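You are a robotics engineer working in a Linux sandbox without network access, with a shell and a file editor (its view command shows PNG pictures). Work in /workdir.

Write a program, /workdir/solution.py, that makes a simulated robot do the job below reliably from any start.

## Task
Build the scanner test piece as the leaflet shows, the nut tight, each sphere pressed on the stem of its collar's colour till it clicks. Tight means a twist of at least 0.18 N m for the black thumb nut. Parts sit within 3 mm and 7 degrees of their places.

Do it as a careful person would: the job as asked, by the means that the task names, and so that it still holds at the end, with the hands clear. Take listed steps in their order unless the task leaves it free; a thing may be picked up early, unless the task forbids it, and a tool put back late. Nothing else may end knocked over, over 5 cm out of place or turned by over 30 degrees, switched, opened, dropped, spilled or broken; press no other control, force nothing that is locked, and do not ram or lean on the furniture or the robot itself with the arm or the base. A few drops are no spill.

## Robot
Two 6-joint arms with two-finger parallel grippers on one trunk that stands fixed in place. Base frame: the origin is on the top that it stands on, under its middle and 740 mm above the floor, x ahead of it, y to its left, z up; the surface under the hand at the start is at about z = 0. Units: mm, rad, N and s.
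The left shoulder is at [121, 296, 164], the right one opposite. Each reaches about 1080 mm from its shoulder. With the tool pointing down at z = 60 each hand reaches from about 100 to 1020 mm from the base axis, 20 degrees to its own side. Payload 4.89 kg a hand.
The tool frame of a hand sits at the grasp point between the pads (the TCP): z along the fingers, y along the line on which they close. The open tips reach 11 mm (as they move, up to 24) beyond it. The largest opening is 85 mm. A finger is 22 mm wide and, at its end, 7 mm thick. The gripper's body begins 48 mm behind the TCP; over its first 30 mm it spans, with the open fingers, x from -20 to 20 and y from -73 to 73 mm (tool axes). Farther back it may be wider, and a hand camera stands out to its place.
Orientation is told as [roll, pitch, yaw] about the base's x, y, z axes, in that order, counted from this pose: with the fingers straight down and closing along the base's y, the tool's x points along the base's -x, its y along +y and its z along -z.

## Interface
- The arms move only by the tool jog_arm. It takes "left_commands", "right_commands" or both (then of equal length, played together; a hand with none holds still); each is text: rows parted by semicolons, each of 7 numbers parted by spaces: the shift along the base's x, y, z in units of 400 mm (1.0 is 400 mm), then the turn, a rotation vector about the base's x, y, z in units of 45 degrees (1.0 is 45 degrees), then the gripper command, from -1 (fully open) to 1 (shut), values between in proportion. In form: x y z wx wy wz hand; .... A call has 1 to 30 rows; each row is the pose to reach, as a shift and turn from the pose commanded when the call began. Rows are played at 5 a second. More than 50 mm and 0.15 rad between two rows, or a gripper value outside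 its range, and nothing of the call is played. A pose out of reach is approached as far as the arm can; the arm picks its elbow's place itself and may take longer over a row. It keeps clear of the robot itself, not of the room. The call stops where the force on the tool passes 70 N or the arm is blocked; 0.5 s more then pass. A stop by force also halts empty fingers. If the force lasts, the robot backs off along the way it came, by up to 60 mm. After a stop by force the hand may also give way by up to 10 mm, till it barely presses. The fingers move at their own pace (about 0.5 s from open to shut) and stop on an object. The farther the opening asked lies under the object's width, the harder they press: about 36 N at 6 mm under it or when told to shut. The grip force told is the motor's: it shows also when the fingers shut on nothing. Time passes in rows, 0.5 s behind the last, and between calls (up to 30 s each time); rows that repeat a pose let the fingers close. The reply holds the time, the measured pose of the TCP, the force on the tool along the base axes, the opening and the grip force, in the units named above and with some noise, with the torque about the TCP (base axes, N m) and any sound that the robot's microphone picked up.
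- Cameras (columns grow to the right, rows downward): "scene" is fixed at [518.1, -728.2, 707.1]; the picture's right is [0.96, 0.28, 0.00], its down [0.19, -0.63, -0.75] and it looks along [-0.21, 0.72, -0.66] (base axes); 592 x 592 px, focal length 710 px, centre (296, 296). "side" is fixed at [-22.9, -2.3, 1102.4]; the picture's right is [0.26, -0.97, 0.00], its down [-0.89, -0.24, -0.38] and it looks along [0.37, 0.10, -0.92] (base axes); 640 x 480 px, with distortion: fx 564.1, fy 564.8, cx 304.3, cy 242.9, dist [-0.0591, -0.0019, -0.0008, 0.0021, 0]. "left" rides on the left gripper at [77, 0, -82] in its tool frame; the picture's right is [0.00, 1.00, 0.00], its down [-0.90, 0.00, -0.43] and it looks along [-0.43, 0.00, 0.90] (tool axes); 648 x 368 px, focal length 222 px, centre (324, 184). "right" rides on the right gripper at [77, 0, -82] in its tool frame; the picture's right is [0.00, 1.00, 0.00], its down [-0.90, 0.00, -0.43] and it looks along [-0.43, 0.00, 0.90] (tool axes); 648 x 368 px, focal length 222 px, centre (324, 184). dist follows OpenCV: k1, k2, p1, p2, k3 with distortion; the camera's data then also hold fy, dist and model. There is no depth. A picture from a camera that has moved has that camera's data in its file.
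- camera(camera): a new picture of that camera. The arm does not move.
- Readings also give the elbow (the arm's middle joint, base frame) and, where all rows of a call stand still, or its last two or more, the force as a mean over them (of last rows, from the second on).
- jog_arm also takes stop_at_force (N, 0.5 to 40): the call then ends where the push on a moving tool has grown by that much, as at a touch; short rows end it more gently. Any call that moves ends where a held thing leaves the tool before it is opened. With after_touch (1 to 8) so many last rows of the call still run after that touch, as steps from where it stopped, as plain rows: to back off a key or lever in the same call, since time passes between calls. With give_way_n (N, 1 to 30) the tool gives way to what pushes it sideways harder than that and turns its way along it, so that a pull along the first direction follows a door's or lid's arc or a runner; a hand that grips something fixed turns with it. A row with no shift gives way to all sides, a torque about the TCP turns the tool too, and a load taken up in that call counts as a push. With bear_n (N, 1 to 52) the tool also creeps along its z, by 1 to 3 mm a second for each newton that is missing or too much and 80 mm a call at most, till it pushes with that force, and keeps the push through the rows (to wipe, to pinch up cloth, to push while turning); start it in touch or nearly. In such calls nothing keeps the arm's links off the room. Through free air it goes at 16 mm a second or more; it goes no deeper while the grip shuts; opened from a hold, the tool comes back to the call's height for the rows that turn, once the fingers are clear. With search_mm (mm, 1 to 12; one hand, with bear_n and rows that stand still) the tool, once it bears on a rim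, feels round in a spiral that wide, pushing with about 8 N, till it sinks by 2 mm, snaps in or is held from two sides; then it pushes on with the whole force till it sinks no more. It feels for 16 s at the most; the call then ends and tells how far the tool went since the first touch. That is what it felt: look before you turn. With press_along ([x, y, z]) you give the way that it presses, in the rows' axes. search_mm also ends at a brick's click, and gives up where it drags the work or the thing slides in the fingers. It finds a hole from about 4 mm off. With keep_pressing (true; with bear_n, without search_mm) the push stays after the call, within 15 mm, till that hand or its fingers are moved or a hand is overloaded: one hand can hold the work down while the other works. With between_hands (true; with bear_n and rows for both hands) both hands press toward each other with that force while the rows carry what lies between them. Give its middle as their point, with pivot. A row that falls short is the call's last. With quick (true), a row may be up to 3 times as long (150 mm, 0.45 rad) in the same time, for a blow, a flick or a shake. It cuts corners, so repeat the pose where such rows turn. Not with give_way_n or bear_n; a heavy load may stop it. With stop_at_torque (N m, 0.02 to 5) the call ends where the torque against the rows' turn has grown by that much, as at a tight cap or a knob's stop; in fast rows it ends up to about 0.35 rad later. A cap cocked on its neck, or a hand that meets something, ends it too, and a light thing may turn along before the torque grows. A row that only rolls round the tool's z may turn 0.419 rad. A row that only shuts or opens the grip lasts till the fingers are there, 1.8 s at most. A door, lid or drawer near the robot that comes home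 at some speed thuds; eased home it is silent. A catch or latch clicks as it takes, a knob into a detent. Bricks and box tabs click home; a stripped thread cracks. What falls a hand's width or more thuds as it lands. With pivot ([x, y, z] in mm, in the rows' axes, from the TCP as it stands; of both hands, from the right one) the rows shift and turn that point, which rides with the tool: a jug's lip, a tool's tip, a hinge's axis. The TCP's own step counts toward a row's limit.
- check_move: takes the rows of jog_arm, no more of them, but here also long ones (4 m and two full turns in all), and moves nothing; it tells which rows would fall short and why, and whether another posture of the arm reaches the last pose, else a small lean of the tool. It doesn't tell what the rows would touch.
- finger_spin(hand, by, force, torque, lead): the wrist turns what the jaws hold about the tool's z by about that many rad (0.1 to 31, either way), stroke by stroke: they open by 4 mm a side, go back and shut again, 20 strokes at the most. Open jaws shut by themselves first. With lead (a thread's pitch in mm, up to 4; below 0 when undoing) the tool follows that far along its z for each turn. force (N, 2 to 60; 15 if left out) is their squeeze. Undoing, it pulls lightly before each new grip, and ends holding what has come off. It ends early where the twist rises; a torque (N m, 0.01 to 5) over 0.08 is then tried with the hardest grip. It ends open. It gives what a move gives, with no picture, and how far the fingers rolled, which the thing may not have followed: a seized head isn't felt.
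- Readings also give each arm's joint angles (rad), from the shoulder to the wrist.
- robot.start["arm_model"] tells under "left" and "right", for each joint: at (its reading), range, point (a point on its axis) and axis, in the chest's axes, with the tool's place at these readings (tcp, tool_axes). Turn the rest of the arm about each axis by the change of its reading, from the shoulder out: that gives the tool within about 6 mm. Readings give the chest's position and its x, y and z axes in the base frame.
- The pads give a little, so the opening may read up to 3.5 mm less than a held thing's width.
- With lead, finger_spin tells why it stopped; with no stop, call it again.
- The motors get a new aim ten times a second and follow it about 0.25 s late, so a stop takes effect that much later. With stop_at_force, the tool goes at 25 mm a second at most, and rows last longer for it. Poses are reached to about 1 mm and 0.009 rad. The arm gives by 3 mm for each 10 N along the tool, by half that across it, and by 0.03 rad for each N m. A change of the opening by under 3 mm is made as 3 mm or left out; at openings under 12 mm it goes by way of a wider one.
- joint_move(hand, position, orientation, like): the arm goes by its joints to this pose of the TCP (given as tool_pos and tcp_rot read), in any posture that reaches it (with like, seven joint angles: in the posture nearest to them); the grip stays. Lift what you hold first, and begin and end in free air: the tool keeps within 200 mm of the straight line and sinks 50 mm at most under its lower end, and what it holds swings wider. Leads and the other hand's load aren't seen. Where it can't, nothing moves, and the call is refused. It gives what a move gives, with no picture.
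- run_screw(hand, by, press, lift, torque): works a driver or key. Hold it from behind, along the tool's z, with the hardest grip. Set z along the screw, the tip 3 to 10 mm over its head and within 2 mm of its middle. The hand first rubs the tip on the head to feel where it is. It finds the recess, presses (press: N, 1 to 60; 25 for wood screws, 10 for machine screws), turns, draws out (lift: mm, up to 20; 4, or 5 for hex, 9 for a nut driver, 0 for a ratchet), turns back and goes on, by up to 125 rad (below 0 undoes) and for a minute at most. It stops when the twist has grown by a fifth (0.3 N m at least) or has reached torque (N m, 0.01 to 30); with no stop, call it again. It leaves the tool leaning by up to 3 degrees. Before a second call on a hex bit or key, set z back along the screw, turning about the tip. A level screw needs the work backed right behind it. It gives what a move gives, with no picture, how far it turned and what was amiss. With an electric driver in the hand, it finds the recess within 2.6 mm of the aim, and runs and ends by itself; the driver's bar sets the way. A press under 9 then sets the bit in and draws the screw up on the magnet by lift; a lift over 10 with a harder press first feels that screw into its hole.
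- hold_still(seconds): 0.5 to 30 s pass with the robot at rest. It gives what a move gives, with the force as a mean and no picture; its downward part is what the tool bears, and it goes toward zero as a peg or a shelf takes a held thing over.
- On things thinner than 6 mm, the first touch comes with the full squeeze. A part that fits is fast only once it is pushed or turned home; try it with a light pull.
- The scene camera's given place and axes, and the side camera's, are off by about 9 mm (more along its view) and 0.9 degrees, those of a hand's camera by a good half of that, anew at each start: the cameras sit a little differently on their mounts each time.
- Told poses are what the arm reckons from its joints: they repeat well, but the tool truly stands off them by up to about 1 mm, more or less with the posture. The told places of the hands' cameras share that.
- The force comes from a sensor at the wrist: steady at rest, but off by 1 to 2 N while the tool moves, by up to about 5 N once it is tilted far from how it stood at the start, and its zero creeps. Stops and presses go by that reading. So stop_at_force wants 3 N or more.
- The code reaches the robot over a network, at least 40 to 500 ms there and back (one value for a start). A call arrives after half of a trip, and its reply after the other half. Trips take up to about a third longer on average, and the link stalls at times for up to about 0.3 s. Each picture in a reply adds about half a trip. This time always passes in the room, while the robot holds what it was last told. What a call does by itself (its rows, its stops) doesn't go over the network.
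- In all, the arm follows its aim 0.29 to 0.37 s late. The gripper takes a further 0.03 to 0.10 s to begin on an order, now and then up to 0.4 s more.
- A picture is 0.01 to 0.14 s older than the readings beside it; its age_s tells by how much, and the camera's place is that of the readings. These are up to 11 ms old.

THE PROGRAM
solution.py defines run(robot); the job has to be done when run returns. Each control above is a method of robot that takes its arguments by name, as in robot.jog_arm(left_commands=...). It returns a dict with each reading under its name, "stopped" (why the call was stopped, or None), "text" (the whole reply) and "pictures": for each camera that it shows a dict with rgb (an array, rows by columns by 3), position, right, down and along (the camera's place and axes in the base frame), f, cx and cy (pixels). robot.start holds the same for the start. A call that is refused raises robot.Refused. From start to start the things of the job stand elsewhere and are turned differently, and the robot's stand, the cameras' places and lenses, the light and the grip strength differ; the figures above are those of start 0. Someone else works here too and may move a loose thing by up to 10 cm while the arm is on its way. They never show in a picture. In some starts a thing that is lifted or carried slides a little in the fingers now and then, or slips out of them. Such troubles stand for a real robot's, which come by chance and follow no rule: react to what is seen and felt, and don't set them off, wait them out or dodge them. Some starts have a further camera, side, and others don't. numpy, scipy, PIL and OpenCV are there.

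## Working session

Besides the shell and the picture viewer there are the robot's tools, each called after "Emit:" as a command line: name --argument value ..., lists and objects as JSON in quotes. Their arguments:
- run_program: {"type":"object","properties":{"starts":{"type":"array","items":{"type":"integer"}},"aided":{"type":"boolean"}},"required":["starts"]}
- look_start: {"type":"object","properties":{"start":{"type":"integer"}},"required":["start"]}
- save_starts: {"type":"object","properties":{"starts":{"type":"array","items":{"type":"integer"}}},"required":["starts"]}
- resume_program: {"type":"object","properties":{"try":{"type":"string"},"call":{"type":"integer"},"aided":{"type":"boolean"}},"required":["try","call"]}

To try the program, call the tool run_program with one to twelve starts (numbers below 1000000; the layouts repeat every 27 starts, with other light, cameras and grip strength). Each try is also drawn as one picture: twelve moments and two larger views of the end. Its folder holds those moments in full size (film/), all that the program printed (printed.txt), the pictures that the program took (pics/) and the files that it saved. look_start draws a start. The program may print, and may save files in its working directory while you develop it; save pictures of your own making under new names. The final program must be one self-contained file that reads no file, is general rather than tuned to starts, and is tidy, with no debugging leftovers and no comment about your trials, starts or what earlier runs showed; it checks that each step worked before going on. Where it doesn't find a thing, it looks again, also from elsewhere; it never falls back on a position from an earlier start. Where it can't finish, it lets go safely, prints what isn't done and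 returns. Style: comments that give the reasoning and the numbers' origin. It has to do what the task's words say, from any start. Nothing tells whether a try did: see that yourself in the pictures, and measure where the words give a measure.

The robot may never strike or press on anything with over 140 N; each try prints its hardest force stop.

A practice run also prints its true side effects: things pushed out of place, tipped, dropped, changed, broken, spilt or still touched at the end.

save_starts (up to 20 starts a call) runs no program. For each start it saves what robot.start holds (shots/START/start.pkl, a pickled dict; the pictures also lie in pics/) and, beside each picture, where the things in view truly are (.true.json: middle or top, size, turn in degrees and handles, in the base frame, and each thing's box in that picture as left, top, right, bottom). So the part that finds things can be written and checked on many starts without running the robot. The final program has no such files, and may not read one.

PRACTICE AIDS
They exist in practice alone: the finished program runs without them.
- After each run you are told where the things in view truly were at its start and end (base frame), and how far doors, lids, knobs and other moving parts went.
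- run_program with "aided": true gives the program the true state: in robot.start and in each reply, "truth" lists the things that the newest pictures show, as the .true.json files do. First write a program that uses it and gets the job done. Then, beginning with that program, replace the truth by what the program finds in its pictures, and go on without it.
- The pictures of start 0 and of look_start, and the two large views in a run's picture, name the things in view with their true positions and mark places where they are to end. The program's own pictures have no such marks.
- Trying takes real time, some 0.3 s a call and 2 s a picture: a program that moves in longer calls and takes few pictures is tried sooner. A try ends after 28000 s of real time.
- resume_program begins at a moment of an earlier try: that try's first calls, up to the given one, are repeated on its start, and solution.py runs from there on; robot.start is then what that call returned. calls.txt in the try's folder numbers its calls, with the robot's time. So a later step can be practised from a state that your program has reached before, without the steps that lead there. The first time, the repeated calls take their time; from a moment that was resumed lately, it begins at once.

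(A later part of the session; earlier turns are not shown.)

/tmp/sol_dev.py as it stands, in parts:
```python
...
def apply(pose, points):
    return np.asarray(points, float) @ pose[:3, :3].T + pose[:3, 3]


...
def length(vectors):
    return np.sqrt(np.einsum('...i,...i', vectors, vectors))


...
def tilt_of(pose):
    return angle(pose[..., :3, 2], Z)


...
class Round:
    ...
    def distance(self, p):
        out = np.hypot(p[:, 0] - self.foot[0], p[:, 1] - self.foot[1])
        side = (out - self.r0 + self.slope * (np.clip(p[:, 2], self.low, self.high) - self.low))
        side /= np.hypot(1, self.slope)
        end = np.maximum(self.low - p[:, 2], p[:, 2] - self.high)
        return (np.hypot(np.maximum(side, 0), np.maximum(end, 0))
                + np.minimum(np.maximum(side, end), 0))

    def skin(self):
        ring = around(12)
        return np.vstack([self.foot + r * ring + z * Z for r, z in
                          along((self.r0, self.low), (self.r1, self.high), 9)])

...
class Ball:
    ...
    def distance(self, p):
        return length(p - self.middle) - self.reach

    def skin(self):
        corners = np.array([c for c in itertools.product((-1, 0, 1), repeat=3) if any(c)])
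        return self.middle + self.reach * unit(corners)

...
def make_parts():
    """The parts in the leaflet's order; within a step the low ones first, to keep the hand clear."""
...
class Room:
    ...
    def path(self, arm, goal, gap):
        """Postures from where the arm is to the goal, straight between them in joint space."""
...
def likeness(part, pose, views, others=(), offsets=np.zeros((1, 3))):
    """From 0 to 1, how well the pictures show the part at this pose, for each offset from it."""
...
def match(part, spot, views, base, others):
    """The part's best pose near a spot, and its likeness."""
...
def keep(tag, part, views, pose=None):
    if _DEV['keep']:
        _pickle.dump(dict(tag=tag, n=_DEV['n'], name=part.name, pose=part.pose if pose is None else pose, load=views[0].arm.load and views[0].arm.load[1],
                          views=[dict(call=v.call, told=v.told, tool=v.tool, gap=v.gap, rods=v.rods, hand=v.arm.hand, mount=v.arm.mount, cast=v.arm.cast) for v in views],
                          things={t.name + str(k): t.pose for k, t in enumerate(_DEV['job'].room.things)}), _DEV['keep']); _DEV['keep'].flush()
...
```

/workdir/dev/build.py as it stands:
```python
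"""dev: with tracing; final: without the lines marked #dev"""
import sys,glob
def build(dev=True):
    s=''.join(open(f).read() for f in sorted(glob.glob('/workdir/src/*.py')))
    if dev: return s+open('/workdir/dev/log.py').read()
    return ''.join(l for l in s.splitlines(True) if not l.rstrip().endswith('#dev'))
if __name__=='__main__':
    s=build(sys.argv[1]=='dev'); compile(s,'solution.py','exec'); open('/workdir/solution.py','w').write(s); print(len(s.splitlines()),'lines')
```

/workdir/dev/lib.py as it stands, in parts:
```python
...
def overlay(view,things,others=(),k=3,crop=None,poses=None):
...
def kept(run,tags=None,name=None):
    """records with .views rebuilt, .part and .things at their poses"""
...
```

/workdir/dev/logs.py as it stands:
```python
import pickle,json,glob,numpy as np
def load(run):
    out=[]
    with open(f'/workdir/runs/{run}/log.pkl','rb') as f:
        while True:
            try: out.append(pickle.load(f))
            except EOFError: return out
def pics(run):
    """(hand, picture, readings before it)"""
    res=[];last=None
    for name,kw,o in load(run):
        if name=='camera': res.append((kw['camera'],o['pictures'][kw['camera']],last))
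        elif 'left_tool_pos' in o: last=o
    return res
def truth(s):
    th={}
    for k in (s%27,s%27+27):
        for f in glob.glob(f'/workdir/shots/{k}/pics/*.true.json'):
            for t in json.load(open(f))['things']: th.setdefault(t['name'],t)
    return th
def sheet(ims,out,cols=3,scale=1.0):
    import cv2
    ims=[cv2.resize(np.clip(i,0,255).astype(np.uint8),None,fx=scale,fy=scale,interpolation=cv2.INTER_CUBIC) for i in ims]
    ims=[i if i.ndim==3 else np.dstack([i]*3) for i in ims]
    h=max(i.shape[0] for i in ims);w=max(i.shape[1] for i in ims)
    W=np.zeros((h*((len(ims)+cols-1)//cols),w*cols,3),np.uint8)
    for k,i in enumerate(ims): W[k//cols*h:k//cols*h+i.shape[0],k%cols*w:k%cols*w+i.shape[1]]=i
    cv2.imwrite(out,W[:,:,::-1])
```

```bash
cd /workdir && grep -n -B16 -A14 "green stem cannot" runs/031_start138/trace.txt | cut -c1-260 | head -80; echo ------; grep -n -B22 -A3 "blue sphere did not go" runs/031_start138/trace.txt | cut -c1-260; echo -----; grep -n -B22 -A3 "blue sphere did not go" runs/031_start144/trace.txt | cut -c1-260
```

```text
87-169 559s lower 5 [-0.23  0.06  0.25] [0.  0.6 0.5]
88-173 565s set red stem 1 0.64 [ 0.48 -0.15  0.29] 0.42
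89-178 579s inspect yellow stem 0.65 [348.7 370.7  44. ] tilt 0.5 [-0.21 -0.37  0.68]
90-178 579s hold yellow stem left True 1.85 pitch -0 across 0.0 depth 14.0 open 29 lean 1
91-180 585s pregrasp yellow stem 0.7 [-0.02  0.05  0.07] 0.16
92-182 589s shows yellow stem 0.55 [ 0.11  0.03 -0.13]
93-183 592s shut 14.4 [ 0.15  0.45 -0.03] [-0.6 -0.1  0.8]
94-186 600s in hand yellow stem 0.39 [0.18 0.   0.13] [-0.16 -0.19 -0.  ] [0.39 0.29]
95-186 600s base_in [0 1 2 3] [-0.02 -0.14  0.18] [ 0.    0.01 -0.06] 0.05
96-188 606s lower 5 [-0.1   0.11 -0.21] [-0.3  1.2  1.1]
97-192 612s set yellow stem 1 0.74 [ 0.65 -0.2   0.9 ] 0.44
98-196 622s inspect green stem 0.63 [348.8 209.1  52.8] tilt 0.2 [-0.25  0.19 -1.05]
99-196 622s hold green stem left True 1.61 pitch -0 across 0.0 depth 14.0 open 29 lean 0
100-198 628s pregrasp green stem 0.49 [-0.06 -0.22  0.08] 0.25
101-200 631s shows green stem 0.48 [-0.16  0.05  0.01]
102-201 634s shut 14.8 [0.03 0.1  0.08] [ 0.2 -0.1  1.2]
103:203 639s TROUBLE the green stem cannot be set in as it is held
104-205 646s hold green stem right True 1.79 pitch -0 across 0.0 depth 14.0 open 29 lean 0
105-207 654s aside green stem [ 299.7 -239.8   80.2] tilt 0.3 [-0.37  0.3  27.41]
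106-216 674s inspect green stem 0.59 [ 302.7 -244.1   53.2] tilt 0.7 [  3.07  -4.33 -26.95]
107-216 674s hold green stem right True 1.62 pitch -0 across 0.0 depth 14.0 open 29 lean 1
108-218 680s pregrasp green stem 0.51 [ 0.21 -0.05 -0.1 ] 0.21
109-220 684s shows green stem 0.51 [ 0.22  0.07 -0.22]
110-221 687s shut 14.4 [ 0.63 -0.03 -0.06] [-0.2 -0.1  0.5]
111-224 692s in hand green stem 0.41 [ 0.29 -0.16  0.13] [-0.04  0.66  0.  ] [0.41 0.35]
112-224 692s base_in [5 8] [-0.5   0.32 -0.17] [-0.01  0.    0.09] 0.06
113-226 698s lower 5 [-0.25  0.47  0.71] [-0.3  0.2  1.3]
114-230 704s set green stem 1 0.64 [0.   0.35 0.46] 0.37
115-236 720s inspect blue stem 0.73 [348.8 317.2  61.8] tilt 0.2 [-0.36  0.33  0.08]
116-236 720s hold blue stem left True 1.7 pitch -0 across 0.0 depth 14.0 open 29 lean 0
117-238 725s pregrasp blue stem 0.64 [-0.06 -0.38 -0.03] 0.05
------
155-309 892s stem True 0.54 [-0.29  0.28 -0.02]
156-311 897s lower 5 [ 0.34 -0.29  1.76] [-0.6 -0.3  2.3]
157-312 900s press 16 [372.   47.9 139.5] [-1.1 -0.5  3.5] 0
158-313 903s heard: snap
159-313 903s press 24 [372.5  48.  137.6] [-1.2  0.2  2.2] 1
160-317 909s set green sphere 1 0.51 [-0.61 -0.68  0.1 ] 0.67
161-321 918s inspect blue sphere 0.7 [191.5 536.1  18.8] tilt 65.6 [-0.68  0.74 -1.25]
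162-321 918s hold blue sphere left True 4.92 pitch 75 across 3.0 depth 8.0 open 54 lean 19
163-324 926s pregrasp blue sphere 0.66 [-0.23  0.09  0.03] 1.75
164-326 930s shows blue sphere 0.56 [ 0.05  0.02 -0.18]
165-327 933s shut 39.6 [ 0.29 -0.13  0.23] [-0.4 -0.1  0.3]
166-330 941s in hand blue sphere 0.57 [-0.19 -0.1   0.42] [-0.28  0.55  0.93] [0.56 0.57]
167-330 941s stem False 0.65 [ 0.1   0.73 -0.09]
168-332 946s lower 5 [-0.01  0.15  7.16] [0.6 0.3 1. ]
169-334 948s lower 5 [-0.11  0.15  7.16] [0.3 0.8 1.2]
170-336 952s lower 7 [-0.21  0.05  7.06] [0.1 0.2 1.4]
171-338 955s lower 9 [0.89 0.15 7.26] [-0.3  0.2  1.6]
172-340 974s search [0.69 0.95 6.76] [ 0.1 -0.3  8.8]
173-341 975s lower 5 [1.09 0.95 6.76] [0.4 0.6 1. ]
174-343 978s lower 5 [0.89 0.95 7.06] [0.1 0.5 0.7]
175-345 981s lower 7 [0.89 0.95 6.96] [-0.6  0.6  1. ]
176-347 984s lower 9 [0.79 0.95 6.86] [-0.4  0.8  0.8]
177:349 987s TROUBLE the blue sphere did not go on
178-351 994s hold blue sphere right True 2.86 pitch 30 across 0.0 depth 10.0 open 54 lean 34
179-354 1006s aside blue sphere [ 319.8 -219.8   26.2] tilt 64.4 [-0.13  0.15 -0.1 ]
180-363 1026s inspect blue sphere 0.55 [ 319.4 -219.1   26.6] tilt 63.8 [-0.41  0.76  0.38]
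-----
178-358 928s stem True 0.46 [-0.11 -0.27  0.03]
179-360 932s lower 5 [ 0.72 -0.14  0.75] [-0.2  0.1  1.1]
180-361 934s heard: snap
181-361 934s press 16 [158.4  68.3 138. ] [ 0.4 -0.1 -1. ] 1
182-365 938s set green sphere 1 0.44 [-0.36  0.21  0.26] 0.89
183-369 944s inspect blue sphere 0.67 [278.9 270.7  31.9] tilt 0.3 [-0.18 -0.12 -0.22]
184-369 944s hold blue sphere left True 2.32 pitch 30 across 0.0 depth 14.0 open 54 lean 30
185-372 949s pregrasp blue sphere 0.54 [ 0.1   0.04 -0.01] 0.31
186-374 952s shows blue sphere 0.61 [-0.04 -0.05  0.2 ]
187-375 954s shut 39.6 [-0.27 -0.38  0.44] [ 0.2  0.9 -0.3]
188-378 960s in hand blue sphere 0.48 [-0.22  0.12 -0.45] [-0.64 -0.66  0.4 ] [0.48 0.45]
189-378 960s base_in [0 2 3 5 6 7 8] [ 0.   -0.34 -0.05] [ 0.03 -0.02  0.03] 0.11
190-378 960s stem True 0.62 [-0.15  0.3   0.01]
191-380 963s lower 5 [ 0.63 -0.26  5.08] [ 0.1 -0.3  1.2]
192-382 965s lower 5 [0.73 0.34 5.08] [0.  0.3 0.5]
193-384 967s lower 7 [1.23 0.04 5.08] [0.1 0.1 0.7]
194-386 970s lower 9 [ 0.43 -0.46  4.88] [0.1 0.1 1.3]
195-388 988s search [2.03 0.44 4.68] [0.1 0.  6.2]
196-389 989s lower 5 [1.73 0.04 4.68] [-0.3  0.2  0.9]
197-391 991s lower 5 [1.93 0.74 4.68] [-0.1  0.3  1.1]
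198-393 994s lower 7 [1.53 0.14 4.68] [0.2 0.5 0.9]
199-395 996s lower 9 [2.23 0.34 4.68] [ 0.2 -0.4  1.2]
200:397 998s TROUBLE the blue sphere did not go on
201-398 1003s hold blue sphere right True 2.55 pitch 30 across 0.0 depth 14.0 open 54 lean 29
202-400 1012s aside blue sphere [ 359.6 -180.1   30.5] tilt 1.1 [-0.46 -0.09 -1.48]
203-408 1027s inspect blue sphere 0.53 [ 360.5 -179.5   32.3] tilt 2.5 [0.91 0.6  1.82]
```

```bash
cd /workdir/dev && python3 - <<'E'
from lib import *
L=load('031_start138')
for k in range(198,209):
    name,kw,o=L[k]
    print(k,name,{a:(str(b)[:60]) for a,b in kw.items()})
    if 'left_tool_pos' in o: print('    ',o['left_tool_pos'],o['left_tcp_rot'],o['left_finger_gap'],o['left_contact_force'],o['left_grip_force'],o.get('stopped'))
E
sed -n 195,212p ../runs/031_start138/calls.txt | cut -c1-200
```

```text
198 camera {'camera': 'left'}
199 jog_arm {'left_commands': '0.00002 -0.00013 -0.01125 0.00038 0.00044 0.00001 0.31765;0.', 'stop_at_force': '6'}
     [348.8, 209.1, 87.4] [0.004, 0.002, -3.14] 29.3 [-0.7, -0.4, 0.3] 0.0 None
200 camera {'camera': 'left'}
201 jog_arm {'left_commands': '0.00000 0.00000 0.00000 0.00000 0.00000 0.00000 1.00000;0.00'}
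     [348.8, 209.0, 87.6] [-0.005, 0.0, -3.14] 14.8 [-0.3, -0.8, 1.3] 38.8 None
202 jog_arm {'left_commands': '0.00000 0.00000 0.01250 0.00000 0.00000 0.00000 1.00000;0.00', 'stop_at_force': '12'}
     [349.8, 208.4, 114.6] [-0.005, 0.0, -3.14] 6.9 [-0.7, -0.7, 3.8] 38.3 stopped in row 7 (left hand): the force on the tool changed by as much as was asked; the commanded pose now lies on the row's line, as far along as the tool got
203 jog_arm {'left_commands': '-0.00131 0.00069 0.01116 -0.00312 0.00045 -0.00056 1.00000;-', 'stop_at_force': '12'}
     [348.2, 209.4, 122.0] [0.005, -0.004, -3.14] 6.9 [0.2, -0.8, -0.7] 38.3 None
204 jog_arm {'left_commands': '0.01498 0.02491 0.01909 0.00026 0.00007 0.17120 1.00000;0.02'}
     [352.4, 414.5, 283.6] [0.002, -0.005, -0.318] 6.9 [0.0, -0.3, -0.8] 38.3 None
205 jog_arm {'left_commands': '-0.01291 0.01731 0.01768 -0.00018 0.00171 0.17154 1.00000;-0'}
     [339.4, 430.6, 299.8] [-0.002, 0.003, 0.0] 6.9 [-0.1, -0.8, -0.5] 38.4 None
206 jog_arm {'left_commands': '0.08348 -0.05732 0.01645 0.00011 -0.00030 -0.17164 1.00000;0'}
     [299.2, -239.5, 122.3] [0.0, -0.005, -1.569] 6.9 [0.0, 0.0, -0.2] 38.7 None
207 jog_arm {'left_commands': '0.00004 -0.00002 -0.00749 0.00008 -0.00002 -0.00004 1.00000;', 'stop_at_force': '4'}
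     [299.6, -239.6, 114.9] [0.002, -0.005, -1.567] 6.9 [-0.7, -0.8, 0.5] 38.9 stopped in row 5 (left hand): the force on the tool changed by as much as was asked; the commanded pose now lies on the row's line, as far along as the tool got
208 jog_arm {'left_commands': '-0.00026 -0.00030 0.00052 0.00000 0.00000 0.00000 1.00000'}
     [299.6, -239.6, 114.9] [0.002, -0.005, -1.567] 6.9 [-0.9, -0.8, 0.4] 38.2 None
195 622.0 s jog_arm
196 622.5 s camera
197 627.5 s jog_arm
198 628.0 s camera
199 631.4 s jog_arm
200 631.9 s camera
201 634.5 s jog_arm
202 637.1 s jog_arm
203 638.7 s jog_arm
204 644.2 s jog_arm
205 646.1 s jog_arm
206 652.4 s jog_arm
207 654.3 s jog_arm
208 655.7 s jog_arm
209 657.8 s jog_arm
210 659.7 s jog_arm
211 665.3 s jog_arm
212 666.6 s jog_arm
```

```bash
cd /workdir/dev && ls ../runs/*/keep.pkl | awk -F/ '{print substr($3,1,3)}' | uniq -c; grep -h "inspect .* plate" ../runs/02[4-9]*/trace.txt ../runs/03*/trace.txt | awk '{print $7}' | sort -n | head -30 | tr '\n' ' '; echo; grep -n "large step plate" ../runs/031_start144/trace.txt | cut -c1-170 | head -50; nproc; cat ../src/10_shapes.py | sed -n 95,263p
```

```text
      1 011
      3 012
      6 013
      4 014
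      9 015
     12 017
     12 018
      4 019
      3 020
      4 021
      4 022
      3 023
      3 024
      2 026
      6 027
     12 028
      4 029
      4 030
     12 031
0.03 0.04 0.05 0.14 0.17 0.18 0.21 0.22 0.22 0.26 0.28 0.32 0.42 0.43 0.48 0.48 0.52 0.53 0.53 0.54 0.55 0.55 0.55 0.55 0.56 0.56 0.56 0.56 0.57 0.57 
9:38 59s recognise large step plate [0.37 0.44 0.41 0.14 0.15 0.37 0.26 0.13] False
22:38 59s recognise large step plate [0.44 0.14 0.15 0.13 0.31 0.23 0.25 0.14] [ 352.4 -297.    12.8] tilt 0.5
23:42 96s inspect large step plate 0.56 [ 352.3 -296.8   12.9] tilt 1.0 [-0.09  0.19  0.18]
26:53 124s inspect large step plate 0.48 [ 352.3 -297.    12.1] tilt 2.9 [ 0.01 -0.23 -1.49]
27:53 124s recognise large step plate [0.48 0.13 0.13 0.07 0.1  0.13 0.18] [ 352.3 -297.    12.1] tilt 2.9
28:57 130s inspect large step plate 0.48 [ 352.1 -296.9   12.3] tilt 2.2 [-0.2   0.14  0.23]
29:57 130s recognise large step plate [0.15 0.14 0.14 0.12 0.15 0.08 0.12] False
30:60 140s recognise large step plate [0.11 0.15 0.14 0.12 0.08 0.1  0.18] False
31:62 148s recognise large step plate [0.07 0.12 0.15 0.05 0.14 0.12 0.08] False
32:64 154s recognise large step plate [0.05 0.12 0.16 0.14 0.05 0.12 0.1 ] False
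33:66 160s recognise large step plate [0.12 0.05 0.16 0.1  0.14 0.04] False
34:68 168s recognise large step plate [0.12 0.05 0.1  0.04 0.19 0.14] False
35:70 174s recognise large step plate [0.12 0.06 0.05 0.1  0.19 0.14 0.16] False
36:72 180s recognise large step plate [0.12 0.24 0.06 0.05 0.1  0.24 0.19] False
37:74 187s recognise large step plate [0.24 0.11 0.05 0.24 0.19 0.14 0.05] False
38:76 194s recognise large step plate [0.18 0.24 0.11 0.12 0.21 0.24 0.14] False
39:78 201s recognise large step plate [0.18 0.24 0.11 0.12 0.21 0.24 0.14] False
40:80 210s recognise large step plate [0.11 0.18 0.24 0.11 0.12 0.21 0.24] False
41:82 218s recognise large step plate [0.11 0.18 0.51 0.12 0.21 0.1  0.11] [324.  123.5  12.6] tilt 9.0
42:87 232s inspect large step plate 0.43 [324.1 123.4  11.4] tilt 12.9 [ 0.03 -0.02 -1.24]
43:87 232s recognise large step plate [0.11 0.14 0.18 0.12 0.19 0.1  0.11] False
44:89 240s recognise large step plate [0.11 0.26 0.13 0.18 0.13 0.34 0.12] [325.  139.8   5.4] tilt 3.8
45:94 253s inspect large step plate 0.32 [324.7 138.8   6.4] tilt 7.9 [-0.34 -0.95  1.  ]
46:94 253s recognise large step plate [0.22 0.26 0.18 0.19 0.12 0.19] False
47:96 262s recognise large step plate [0.26 0.19 0.18 0.15 0.19 0.14 0.19] False
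48:98 269s recognise large step plate [0.26 0.12 0.19 0.18 0.19 0.14 0.19] False
49:100 276s recognise large step plate [0.34 0.26 0.16 0.2  0.2  0.2  0.29] [411.6 322.5   9. ] tilt 3.5
50:104 287s inspect large step plate 0.42 [418.4 321.4   0.8] tilt 12.2 [ 6.78 -1.05 -8.26]
51:104 287s recognise large step plate [0.16 0.15 0.2  0.26 0.2  0.12 0.1 ] False
52:106 295s recognise large step plate [0.16 0.15 0.2  0.26 0.2  0.12 0.15] False
53:108 304s recognise large step plate [0.15 0.14 0.11 0.26 0.2  0.12 0.1 ] False
54:110 311s recognise large step plate [0.16 0.15 0.11 0.26 0.2  0.14 0.19] False
55:112 319s recognise large step plate [0.16 0.15 0.11 0.26 0.2  0.14 0.17] False
56:115 332s hold large step plate right True 3.87 pitch -0 across -3.0 depth 5.0 open 70 lean 2
57:117 335s pregrasp large step plate 0.43 [ 0.31  0.03 -0.04] 0.71
58:119 338s shows large step plate 0.41 [ 0.01 -0.04 -0.05]
60:123 346s in hand large step plate 0.65 [ 0.09 -0.2  -0.86] [ 0.2  -2.66 -0.14] [0.65 0.61]
63:129 358s set large step plate 1 0.65 [ 0.51 -0.12  1.95] 0.29
2
def around(count):
    """So many level unit vectors, evenly spread."""
    a = np.arange(count) * 2 * np.pi / count
    return np.c_[np.cos(a), np.sin(a), 0 * a]


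def yaw_of(pose):
    return np.arctan2(pose[1, 0], pose[0, 0])


def tilt_of(pose):
    return angle(pose[..., :3, 2], Z)


def along(a, b, step):
    """Points from a to b, at most one step apart."""
    a, b = np.array(a, float), np.array(b, float)
    return np.linspace(a, b, int(np.ceil(length(np.atleast_1d(b - a)) / step)) + 1)


# ------------------------------------------------------------------ shapes
# A thing is a union of convex pieces. A piece tells the signed distance of
# points from it, and the edges that it shows to an eye: points, the edge's
# direction there, and whether the point lies on the piece's outline.

class Round:
    """A cylinder or cut cone that stands along z."""

    def __init__(self, radius, low, high, colour=None, top_radius=None, at=(0, 0)):
        self.r0, self.r1 = radius, radius if top_radius is None else top_radius
        self.low, self.high, self.colour = low, high, colour
        self.foot = np.array([*at, 0.0])
        self.middle = self.foot + Z * (low + high) / 2
        self.reach = np.hypot(max(self.r0, self.r1), (high - low) / 2)
        self.slope = (self.r0 - self.r1) / (high - low)

    def distance(self, p):
        out = np.hypot(p[:, 0] - self.foot[0], p[:, 1] - self.foot[1])
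        side = (out - self.r0 + self.slope * (np.clip(p[:, 2], self.low, self.high) - self.low))
        side /= np.hypot(1, self.slope)
        end = np.maximum(self.low - p[:, 2], p[:, 2] - self.high)
        return (np.hypot(np.maximum(side, 0), np.maximum(end, 0))
                + np.minimum(np.maximum(side, end), 0))

    def skin(self):
        ring = around(12)
        return np.vstack([self.foot + r * ring + z * Z for r, z in
                          along((self.r0, self.low), (self.r1, self.high), 9)])

    def edges(self, eye):
        eye = eye - self.foot
        points, ways, outline = [], [], []
        for r, z, sign in ((self.r0, self.low, -1), (self.r1, self.high, 1)):
            ring = around(int(np.clip(2.5 * r, 10, 36)))
            rim = r * ring + z * Z
            side_seen = np.sum((eye - rim) * (ring + self.slope * Z), 1) > 0
            end_seen = sign * (eye[2] - z) > 0
            seen = side_seen | end_seen
            points.append(rim[seen])
            ways.append(np.cross(Z, ring[seen]))
            outline.append((side_seen != end_seen)[seen])
        cosine = (self.r0 - self.slope * (eye[2] - self.low)) / max(length(eye[:2]), 1e-6)
        if abs(cosine) < 1:
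            for a in np.arctan2(eye[1], eye[0]) + np.arccos(cosine) * np.array([-1, 1]):
                out = np.array([np.cos(a), np.sin(a), 0])
                line = along(self.r0 * out + self.low * Z, self.r1 * out + self.high * Z, 2.2)
                points.append(line[1:-1])
                ways.append(np.tile(unit(line[-1] - line[0]), (len(line) - 2, 1)))
                outline.append(np.ones(len(line) - 2, bool))
        return np.vstack(points) + self.foot, np.vstack(ways), np.concatenate(outline)


class Ball:
    def __init__(self, radius, height, colour=None):
        self.reach, self.middle, self.colour = radius, height * Z, colour

    def distance(self, p):
        return length(p - self.middle) - self.reach

    def skin(self):
        corners = np.array([c for c in itertools.product((-1, 0, 1), repeat=3) if any(c)])
        return self.middle + self.reach * unit(corners)

    def edges(self, eye):
        way, sine = unit(eye - self.middle), min(self.reach / length(eye - self.middle), 0.99)
        ring = around(40) @ swing(Z, way).T
        rim = self.middle + self.reach * (sine * way + np.sqrt(1 - sine ** 2) * ring)
        return rim, np.cross(way, ring), np.ones(len(rim), bool)


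class Block:
    def __init__(self, half_x, half_y, low, high, colour=None, at=(0, 0)):
        self.half = np.array([half_x, half_y, (high - low) / 2])
        self.middle = np.array([*at, (low + high) / 2])
        self.reach, self.colour = length(self.half), colour

    def distance(self, p):
        out = np.abs(p - self.middle) - self.half
        return length(np.maximum(out, 0)) + np.minimum(out.max(1), 0)

    def skin(self):
        corners = np.array([c for c in itertools.product((-1, 0, 1), repeat=3) if any(c)])
        return self.middle + corners * self.half

    def edges(self, eye):
        eye = eye - self.middle
        points, ways, outline = [np.zeros((0, 3))], [np.zeros((0, 3))], [np.zeros(0, bool)]
        for (i, j, k), a, b in itertools.product(((0, 1, 2), (1, 2, 0), (2, 0, 1)), (-1, 1), (-1, 1)):
            first, second = a * eye[j] > self.half[j], b * eye[k] > self.half[k]
            if first or second:
                count = int(np.clip(self.half[i] / 1.6, 2, 14))
                line = np.empty((count, 3))
                line[:, i] = self.half[i] * ((2 * np.arange(count) + 1) / count - 1)
                line[:, j], line[:, k] = a * self.half[j], b * self.half[k]
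                points.append(line)
                ways.append(np.tile(np.eye(3)[i], (count, 1)))
                outline.append(np.full(count, first != second))
        return np.vstack(points) + self.middle, np.vstack(ways), np.concatenate(outline)


class Hole:
    """The rim of a round or square hole in a face that looks up (+1) or down (-1)."""
    colour, reach = None, -np.inf

    def __init__(self, radius, height, facing=1, square=False):
        self.middle, self.facing, out = height * Z, facing, around(16)
        self.rim, self.ways = radius * out + self.middle, np.cross(Z, out)
        if square:
            out = np.repeat(around(4), 4, 0)
            self.ways = np.cross(Z, out)
            self.rim = radius * (out + np.tile((-0.66, -0.22, 0.22, 0.66), 4)[:, None] * self.ways) + self.middle

    def skin(self):
        return np.zeros((0, 3))

    def edges(self, eye):
        count = 16 if self.facing * unit(eye - self.middle)[2] > 0.3 else 0
        return self.rim[:count], self.ways[:count], np.ones(count, bool)


class Thing:
    """Pieces at a pose; the pose is None while the thing's place is not known."""
    colour = None

    def __init__(self, name, pieces, pose=None):
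        self.name, self.pieces, self.pose = name, pieces, pose
        self.skin = np.vstack([piece.skin() for piece in pieces])
        self.middle = (self.skin.min(0) + self.skin.max(0)) / 2
        self.reach = length(self.skin - self.middle).max() + 1

    @property
    def place(self):
        return apply(self.pose, self.middle)

    def local_distance(self, points, horizon=40.0):
        """Signed distance of points in the thing's own frame, up to the horizon."""
        result = np.full(len(points), horizon)
        for piece in self.pieces:
            near = np.flatnonzero(length(points - piece.middle) < piece.reach + horizon)
            if len(near):
                result[near] = np.minimum(result[near], piece.distance(points[near]))
        return result

    def distance(self, points, horizon=40.0):
        result = np.full(len(points), horizon)
        near = np.flatnonzero(length(points - self.place) < self.reach + horizon)
        if len(near):
            result[near] = self.local_distance(apply(inverse(self.pose), points[near]), horizon)
        return result
```

```bash
cd /workdir/dev && cat > plates_stat.py <<'E'
from lib import *
import os
runs=[os.path.basename(os.path.dirname(f)) for p in sys.argv[1:] for f in sorted(glob.glob(f'/workdir/runs/{p}*/keep.pkl'))]
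for run in runs:
    try: R=kept(run,['inspect'],'plate')
    except Exception as e: print(run,'ERR',e); continue
    for r in R:
        p=r.part; th=r.things
        s=likeness(p,p.pose,r.views,th)[0]
        rim=apply(p.pose,p.skin[length(p.skin[:,:2])>1])
        fixed=[t for t in th if t.name in('base','board')]
        sunk=min(rim[:,2].min(),*(t.distance(rim).min() for t in fixed))
        out=[]
        for q in make_parts()[:3]:
            if q.name==p.name: continue
            others=[t for t in th if t is not p and t.name!=q.name]
            sc,po=match(q,p.place,r.views,r.base,others); out.append(f'{q.name[:5]} {sc:.2f}')
        print(run,p.name[:6],f'true {s:.2f} sunk {sunk:.1f} tilt {np.degrees(tilt_of(p.pose)):.1f}',out,flush=True)
E
(timeout 500 python3 plates_stat.py 031 027 > /tmp/ps1.txt &  timeout 500 python3 plates_stat.py 028 > /tmp/ps2.txt; wait); cat /tmp/ps1.txt /tmp/ps2.txt | awk '{print}' | cut -c5-
```

```text
start133 large  true 0.52 sunk -1.7 tilt 1.8 ['mediu 0.20', 'small 0.22']
start133 large  true 0.04 sunk 0.1 tilt 0.2 ['mediu 0.04', 'small 0.03']
start133 large  true 0.55 sunk -1.2 tilt 0.8 ['mediu 0.30', 'small 0.23']
start133 medium true 0.58 sunk -0.4 tilt 0.7 ['large 0.47', 'small 0.28']
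start133 medium true 0.22 sunk -5.1 tilt 2.3 ['large 0.14', 'small 0.31']
start133 medium true 0.22 sunk -2.7 tilt 3.0 ['large 0.26', 'small 0.27']
start133 medium true 0.79 sunk 0.5 tilt 10.9 ['large 0.38', 'small 0.35']
start133 small  true 0.61 sunk -1.0 tilt 1.4 ['large 0.25', 'mediu 0.37']
start134 large  true 0.60 sunk -1.0 tilt 0.9 ['mediu 0.26', 'small 0.23']
start134 medium true 0.53 sunk -1.1 tilt 1.3 ['large 0.43', 'small 0.27']
start134 small  true 0.55 sunk -0.7 tilt 0.5 ['large 0.34', 'mediu 0.45']
start135 large  true 0.73 sunk -0.5 tilt 0.6 ['mediu 0.27', 'small 0.23']
start135 medium true 0.67 sunk 0.2 tilt 1.0 ['large 0.38', 'small 0.32']
start135 small  true 0.75 sunk 0.4 tilt 15.9 ['large 0.26', 'mediu 0.40']
start136 large  true 0.60 sunk -0.1 tilt 0.4 ['mediu 0.26', 'small 0.23']
start136 medium true 0.60 sunk 0.1 tilt 0.5 ['large 0.37', 'small 0.30']
start136 small  true 0.68 sunk 0.5 tilt 16.0 ['large 0.29', 'mediu 0.40']
start137 large  true 0.58 sunk -0.5 tilt 0.5 ['mediu 0.25', 'small 0.21']
start137 medium true 0.73 sunk -0.5 tilt 1.7 ['large 0.52', 'small 0.31']
start137 small  true 0.67 sunk -2.2 tilt 4.1 ['large 0.27', 'mediu 0.44']
start138 large  true 0.66 sunk -0.6 tilt 0.6 ['mediu 0.20', 'small 0.31']
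start138 medium true 0.66 sunk -0.1 tilt 0.8 ['large 0.41', 'small 0.30']
start138 small  true 0.73 sunk 0.7 tilt 15.3 ['large 0.27', 'mediu 0.34']
start139 large  true 0.70 sunk -0.2 tilt 0.1 ['mediu 0.31', 'small 0.30']
start139 medium true 0.67 sunk -0.7 tilt 0.9 ['large 0.47', 'small 0.36']
start139 small  true 0.72 sunk 0.4 tilt 13.8 ['large 0.26', 'mediu 0.38']
start140 large  true 0.69 sunk 0.3 tilt 7.4 ['mediu 0.37', 'small 0.28']
start140 medium true 0.73 sunk -0.5 tilt 9.5 ['large 0.35', 'small 0.35']
start140 small  true 0.58 sunk 0.0 tilt 18.7 ['large 0.22', 'mediu 0.38']
start141 large  true 0.77 sunk 0.2 tilt 12.3 ['mediu 0.46', 'small 0.23']
start141 medium true 0.65 sunk -0.8 tilt 0.8 ['large 0.42', 'small 0.27']
start141 small  true 0.54 sunk -1.1 tilt 1.3 ['large 0.25', 'mediu 0.39']
start141 small  true 0.05 sunk -1.9 tilt 1.9 ['large 0.11', 'mediu 0.05']
start141 small  true 0.55 sunk -2.6 tilt 3.4 ['large 0.73', 'mediu 0.41']
start142 large  true 0.67 sunk -0.4 tilt 0.5 ['mediu 0.31', 'small 0.29']
start142 medium true 0.66 sunk -1.4 tilt 1.4 ['large 0.43', 'small 0.27']
start142 small  true 0.65 sunk -1.1 tilt 2.0 ['large 0.30', 'mediu 0.41']
start143 large  true 0.72 sunk 0.8 tilt 12.2 ['mediu 0.31', 'small 0.22']
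start143 medium true 0.61 sunk 0.2 tilt 1.0 ['large 0.50', 'small 0.34']
start143 small  true 0.55 sunk -0.4 tilt 1.2 ['large 0.38', 'mediu 0.42']
start144 large  true 0.56 sunk -0.6 tilt 1.0 ['mediu 0.24', 'small 0.22']
start144 large  true 0.48 sunk -2.8 tilt 2.9 ['mediu 0.22', 'small 0.23']
start144 large  true 0.48 sunk -2.2 tilt 2.2 ['mediu 0.21', 'small 0.24']
start144 large  true 0.43 sunk -10.9 tilt 12.9 ['mediu 0.21', 'small 0.15']
start144 large  true 0.32 sunk -11.3 tilt 7.9 ['mediu 0.25', 'small 0.05']
start144 large  true 0.42 sunk -12.4 tilt 12.2 ['mediu 0.34', 'small 0.27']
start144 medium true 0.68 sunk -2.1 tilt 3.4 ['large 0.35', 'small 0.30']
start144 small  true 0.60 sunk -0.3 tilt 1.6 ['large 0.27', 'mediu 0.41']
start111 large  true 0.74 sunk -0.8 tilt 0.8 ['mediu 0.35', 'small 0.23']
start111 medium true 0.58 sunk -1.7 tilt 1.8 ['large 0.46', 'small 0.30']
start111 small  true 0.76 sunk -0.3 tilt 15.2 ['large 0.30', 'mediu 0.35']
start114 large  true 0.73 sunk 0.3 tilt 12.2 ['mediu 0.48', 'small 0.28']
start114 medium true 0.66 sunk -0.1 tilt 0.3 ['large 0.42', 'small 0.30']
start114 small  true 0.59 sunk -0.9 tilt 0.7 ['large 0.26', 'mediu 0.41']
start117 large  true 0.57 sunk -1.6 tilt 2.0 ['mediu 0.25', 'small 0.23']
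start117 medium true 0.70 sunk -1.0 tilt 1.7 ['large 0.39', 'small 0.27']
start117 small  true 0.70 sunk 0.2 tilt 0.7 ['large 0.31', 'mediu 0.39']
start118 large  true 0.60 sunk -0.4 tilt 0.6 ['mediu 0.26', 'small 0.22']
start118 medium true 0.67 sunk -1.3 tilt 2.6 ['large 0.50', 'small 0.32']
start118 small  true 0.71 sunk 0.1 tilt 1.6 ['large 0.29', 'mediu 0.36']
start119 large  true 0.68 sunk -1.5 tilt 1.8 ['mediu 0.33', 'small 0.23']
start119 medium true 0.72 sunk -1.2 tilt 2.0 ['large 0.44', 'small 0.30']
start119 small  true 0.71 sunk -0.2 tilt 14.0 ['large 0.24', 'mediu 0.35']
start120 large  true 0.66 sunk -1.5 tilt 1.5 ['mediu 0.30', 'small 0.19']
start120 medium true 0.21 sunk -3.8 tilt 3.9 ['large 0.20', 'small 0.21']
start120 medium true 0.18 sunk -2.0 tilt 2.0 ['large 0.18', 'small 0.23']
start120 medium true 0.59 sunk -1.2 tilt 0.9 ['large 0.44', 'small 0.29']
start120 small  true 0.66 sunk -1.0 tilt 1.1 ['large 0.26', 'mediu 0.36']
start121 large  true 0.56 sunk -1.2 tilt 0.9 ['mediu 0.24', 'small 0.25']
start121 medium true 0.78 sunk -0.2 tilt 14.1 ['large 0.42', 'small 0.34']
start121 small  true 0.67 sunk -1.0 tilt 1.4 ['large 0.27', 'mediu 0.47']
start122 large  true 0.67 sunk -0.2 tilt 11.5 ['mediu 0.32', 'small 0.31']
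start122 medium true 0.63 sunk -0.1 tilt 0.7 ['large 0.42', 'small 0.26']
start122 small  true 0.64 sunk 0.1 tilt 0.7 ['large 0.26', 'mediu 0.40']
start123 large  true 0.65 sunk -1.4 tilt 2.0 ['mediu 0.36', 'small 0.23']
start123 medium true 0.61 sunk -0.8 tilt 1.2 ['large 0.39', 'small 0.26']
start123 small  true 0.67 sunk -0.6 tilt 1.2 ['large 0.26', 'mediu 0.41']
start124 large  true 0.67 sunk -0.6 tilt 0.6 ['mediu 0.32', 'small 0.22']
start124 medium true 0.78 sunk 0.6 tilt 13.8 ['large 0.40', 'small 0.34']
start124 small  true 0.63 sunk -0.5 tilt 0.7 ['large 0.26', 'mediu 0.42']
start125 large  true 0.60 sunk -0.2 tilt 0.2 ['mediu 0.32', 'small 0.21']
start125 large  true 0.14 sunk -3.8 tilt 2.4 ['mediu 0.15', 'small 0.13']
start125 large  true 0.58 sunk -0.6 tilt 1.0 ['mediu 0.29', 'small 0.25']
start125 large  true 0.63 sunk -0.2 tilt 15.0 ['mediu 0.28', 'small 0.27']
start125 medium true 0.65 sunk 0.3 tilt 0.4 ['large 0.47', 'small 0.31']
start125 small  true 0.71 sunk 0.3 tilt 10.9 ['large 0.23', 'mediu 0.36']
start126 large  true 0.65 sunk -0.0 tilt 0.3 ['mediu 0.29', 'small 0.23']
start126 medium true 0.56 sunk -0.6 tilt 1.0 ['large 0.46', 'small 0.33']
start126 small  true 0.78 sunk -0.0 tilt 21.7 ['large 0.21', 'mediu 0.33']
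start127 large  true 0.71 sunk -1.5 tilt 1.8 ['mediu 0.36', 'small 0.24']
start127 medium true 0.77 sunk -0.1 tilt 15.8 ['large 0.35', 'small 0.39']
start127 small  true 0.65 sunk -0.3 tilt 21.1 ['large 0.28', 'mediu 0.40']
start128 large  true 0.65 sunk 0.2 tilt 0.3 ['mediu 0.28', 'small 0.23']
start128 large  true 0.17 sunk -3.9 tilt 8.8 ['mediu 0.18', 'small 0.15']
start128 large  true 0.59 sunk -1.0 tilt 0.6 ['mediu 0.29', 'small 0.20']
start128 medium true 0.68 sunk -0.3 tilt 0.9 ['large 0.42', 'small 0.31']
start128 small  true 0.63 sunk -0.8 tilt 1.1 ['large 0.37', 'mediu 0.45']
start129 large  true 0.65 sunk -0.5 tilt 0.9 ['mediu 0.35', 'small 0.25']
start129 medium true 0.63 sunk -0.3 tilt 0.6 ['large 0.45', 'small 0.28']
start129 medium true 0.73 sunk -0.0 tilt 1.3 ['large 0.50', 'small 0.40']
start129 small  true 0.68 sunk -1.1 tilt 2.3 ['large 0.32', 'mediu 0.43']
start130 large  true 0.57 sunk -0.6 tilt 0.4 ['mediu 0.33', 'small 0.24']
start130 medium true 0.67 sunk -0.9 tilt 1.6 ['large 0.42', 'small 0.30']
start130 small  true 0.68 sunk -0.1 tilt 13.3 ['large 0.21', 'mediu 0.36']
start131 large  true 0.68 sunk -0.4 tilt 0.7 ['mediu 0.29', 'small 0.24']
start131 medium true 0.66 sunk -0.9 tilt 1.5 ['large 0.37', 'small 0.29']
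start131 small  true 0.71 sunk -0.1 tilt 18.5 ['large 0.23', 'mediu 0.32']
start132 large  true 0.58 sunk -0.9 tilt 1.0 ['mediu 0.24', 'small 0.24']
start132 medium true 0.67 sunk -0.5 tilt 0.8 ['large 0.39', 'small 0.32']
start132 small  true 0.71 sunk 0.2 tilt 20.3 ['large 0.22', 'mediu 0.31']
```

```bash
cd /workdir/dev && grep -n "small step plate\|TROUBLE" ../runs/031_start141/trace.txt | cut -c1-170 | head -30; python3 - <<'E'
from lib import *
R=kept('031_start141',['inspect'],'small step')
r=R[-1]; p=r.part; q=make_parts()[0]
others=[t for t in r.things if t is not p and t.name!=q.name]
sc,po=match(q,p.place,r.views,r.base,others); print(sc,po[:3,3],np.degrees(tilt_of(po)),p.place,r.base.place)
ims=[overlay(v,[p],r.things,k=3,crop=200) for v in r.views]+[overlay(v,[q],others,k=3,crop=200,poses=[po]) for v in r.views]
cv2.imwrite('/workdir/v/a.png',np.hstack(ims)[...,::-1])
E
```

```text
13:42 72s recognise small step plate [0.62] [ 398.9 -102.2   13.1] tilt 0.8
42:82 172s inspect small step plate 0.54 [ 398.7 -102.3   12.4] tilt 1.3 [-0.18 -0.05 -0.64]
43:82 172s hold small step plate right True 2.86 pitch -0 across 0.0 depth 6.5 open 46 lean 1
44:84 174s pregrasp small step plate 0.58 [ 0.11  0.06 -0.88] 0.16
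45:86 177s shows small step plate 0.09 [ 0.02  0.   -0.01]
47:89 182s TROUBLE the fingers missed the small step plate
48:93 187s inspect small step plate 0.05 [ 399.1 -101.1   11.8] tilt 1.9 [ 0.26  1.08 -0.79]
49:93 187s recognise small step plate [0.6  0.15 0.19 0.13 0.25] [ 459.9 -179.    13.2] tilt 0.8
50:97 194s inspect small step plate 0.55 [ 459.8 -179.3   11.7] tilt 3.4 [-0.08 -0.31 -1.5 ]
51:97 194s hold small step plate right True 3.93 pitch -0 across 0.0 depth 5.0 open 46 lean 3
52:99 197s pregrasp small step plate 0.51 [-0.02  0.33  0.12] 1.82
53:101 200s shows small step plate 0.52 [0.19 0.23 0.28]
55:105 207s in hand small step plate 0.51 [-0.22  0.14 -0.36] [-0.02 -2.58  0.02] [0.51 0.39]
58:111 217s set small step plate 1 0.61 [ 0.01 -0.04  0.19] 2.75
0.7316430389266653 [ 466.23 -176.84   -3.6 ] 0.5804555438234642 [ 459.82 -179.34   11.73] [335.15 108.83  34.5 ]
```

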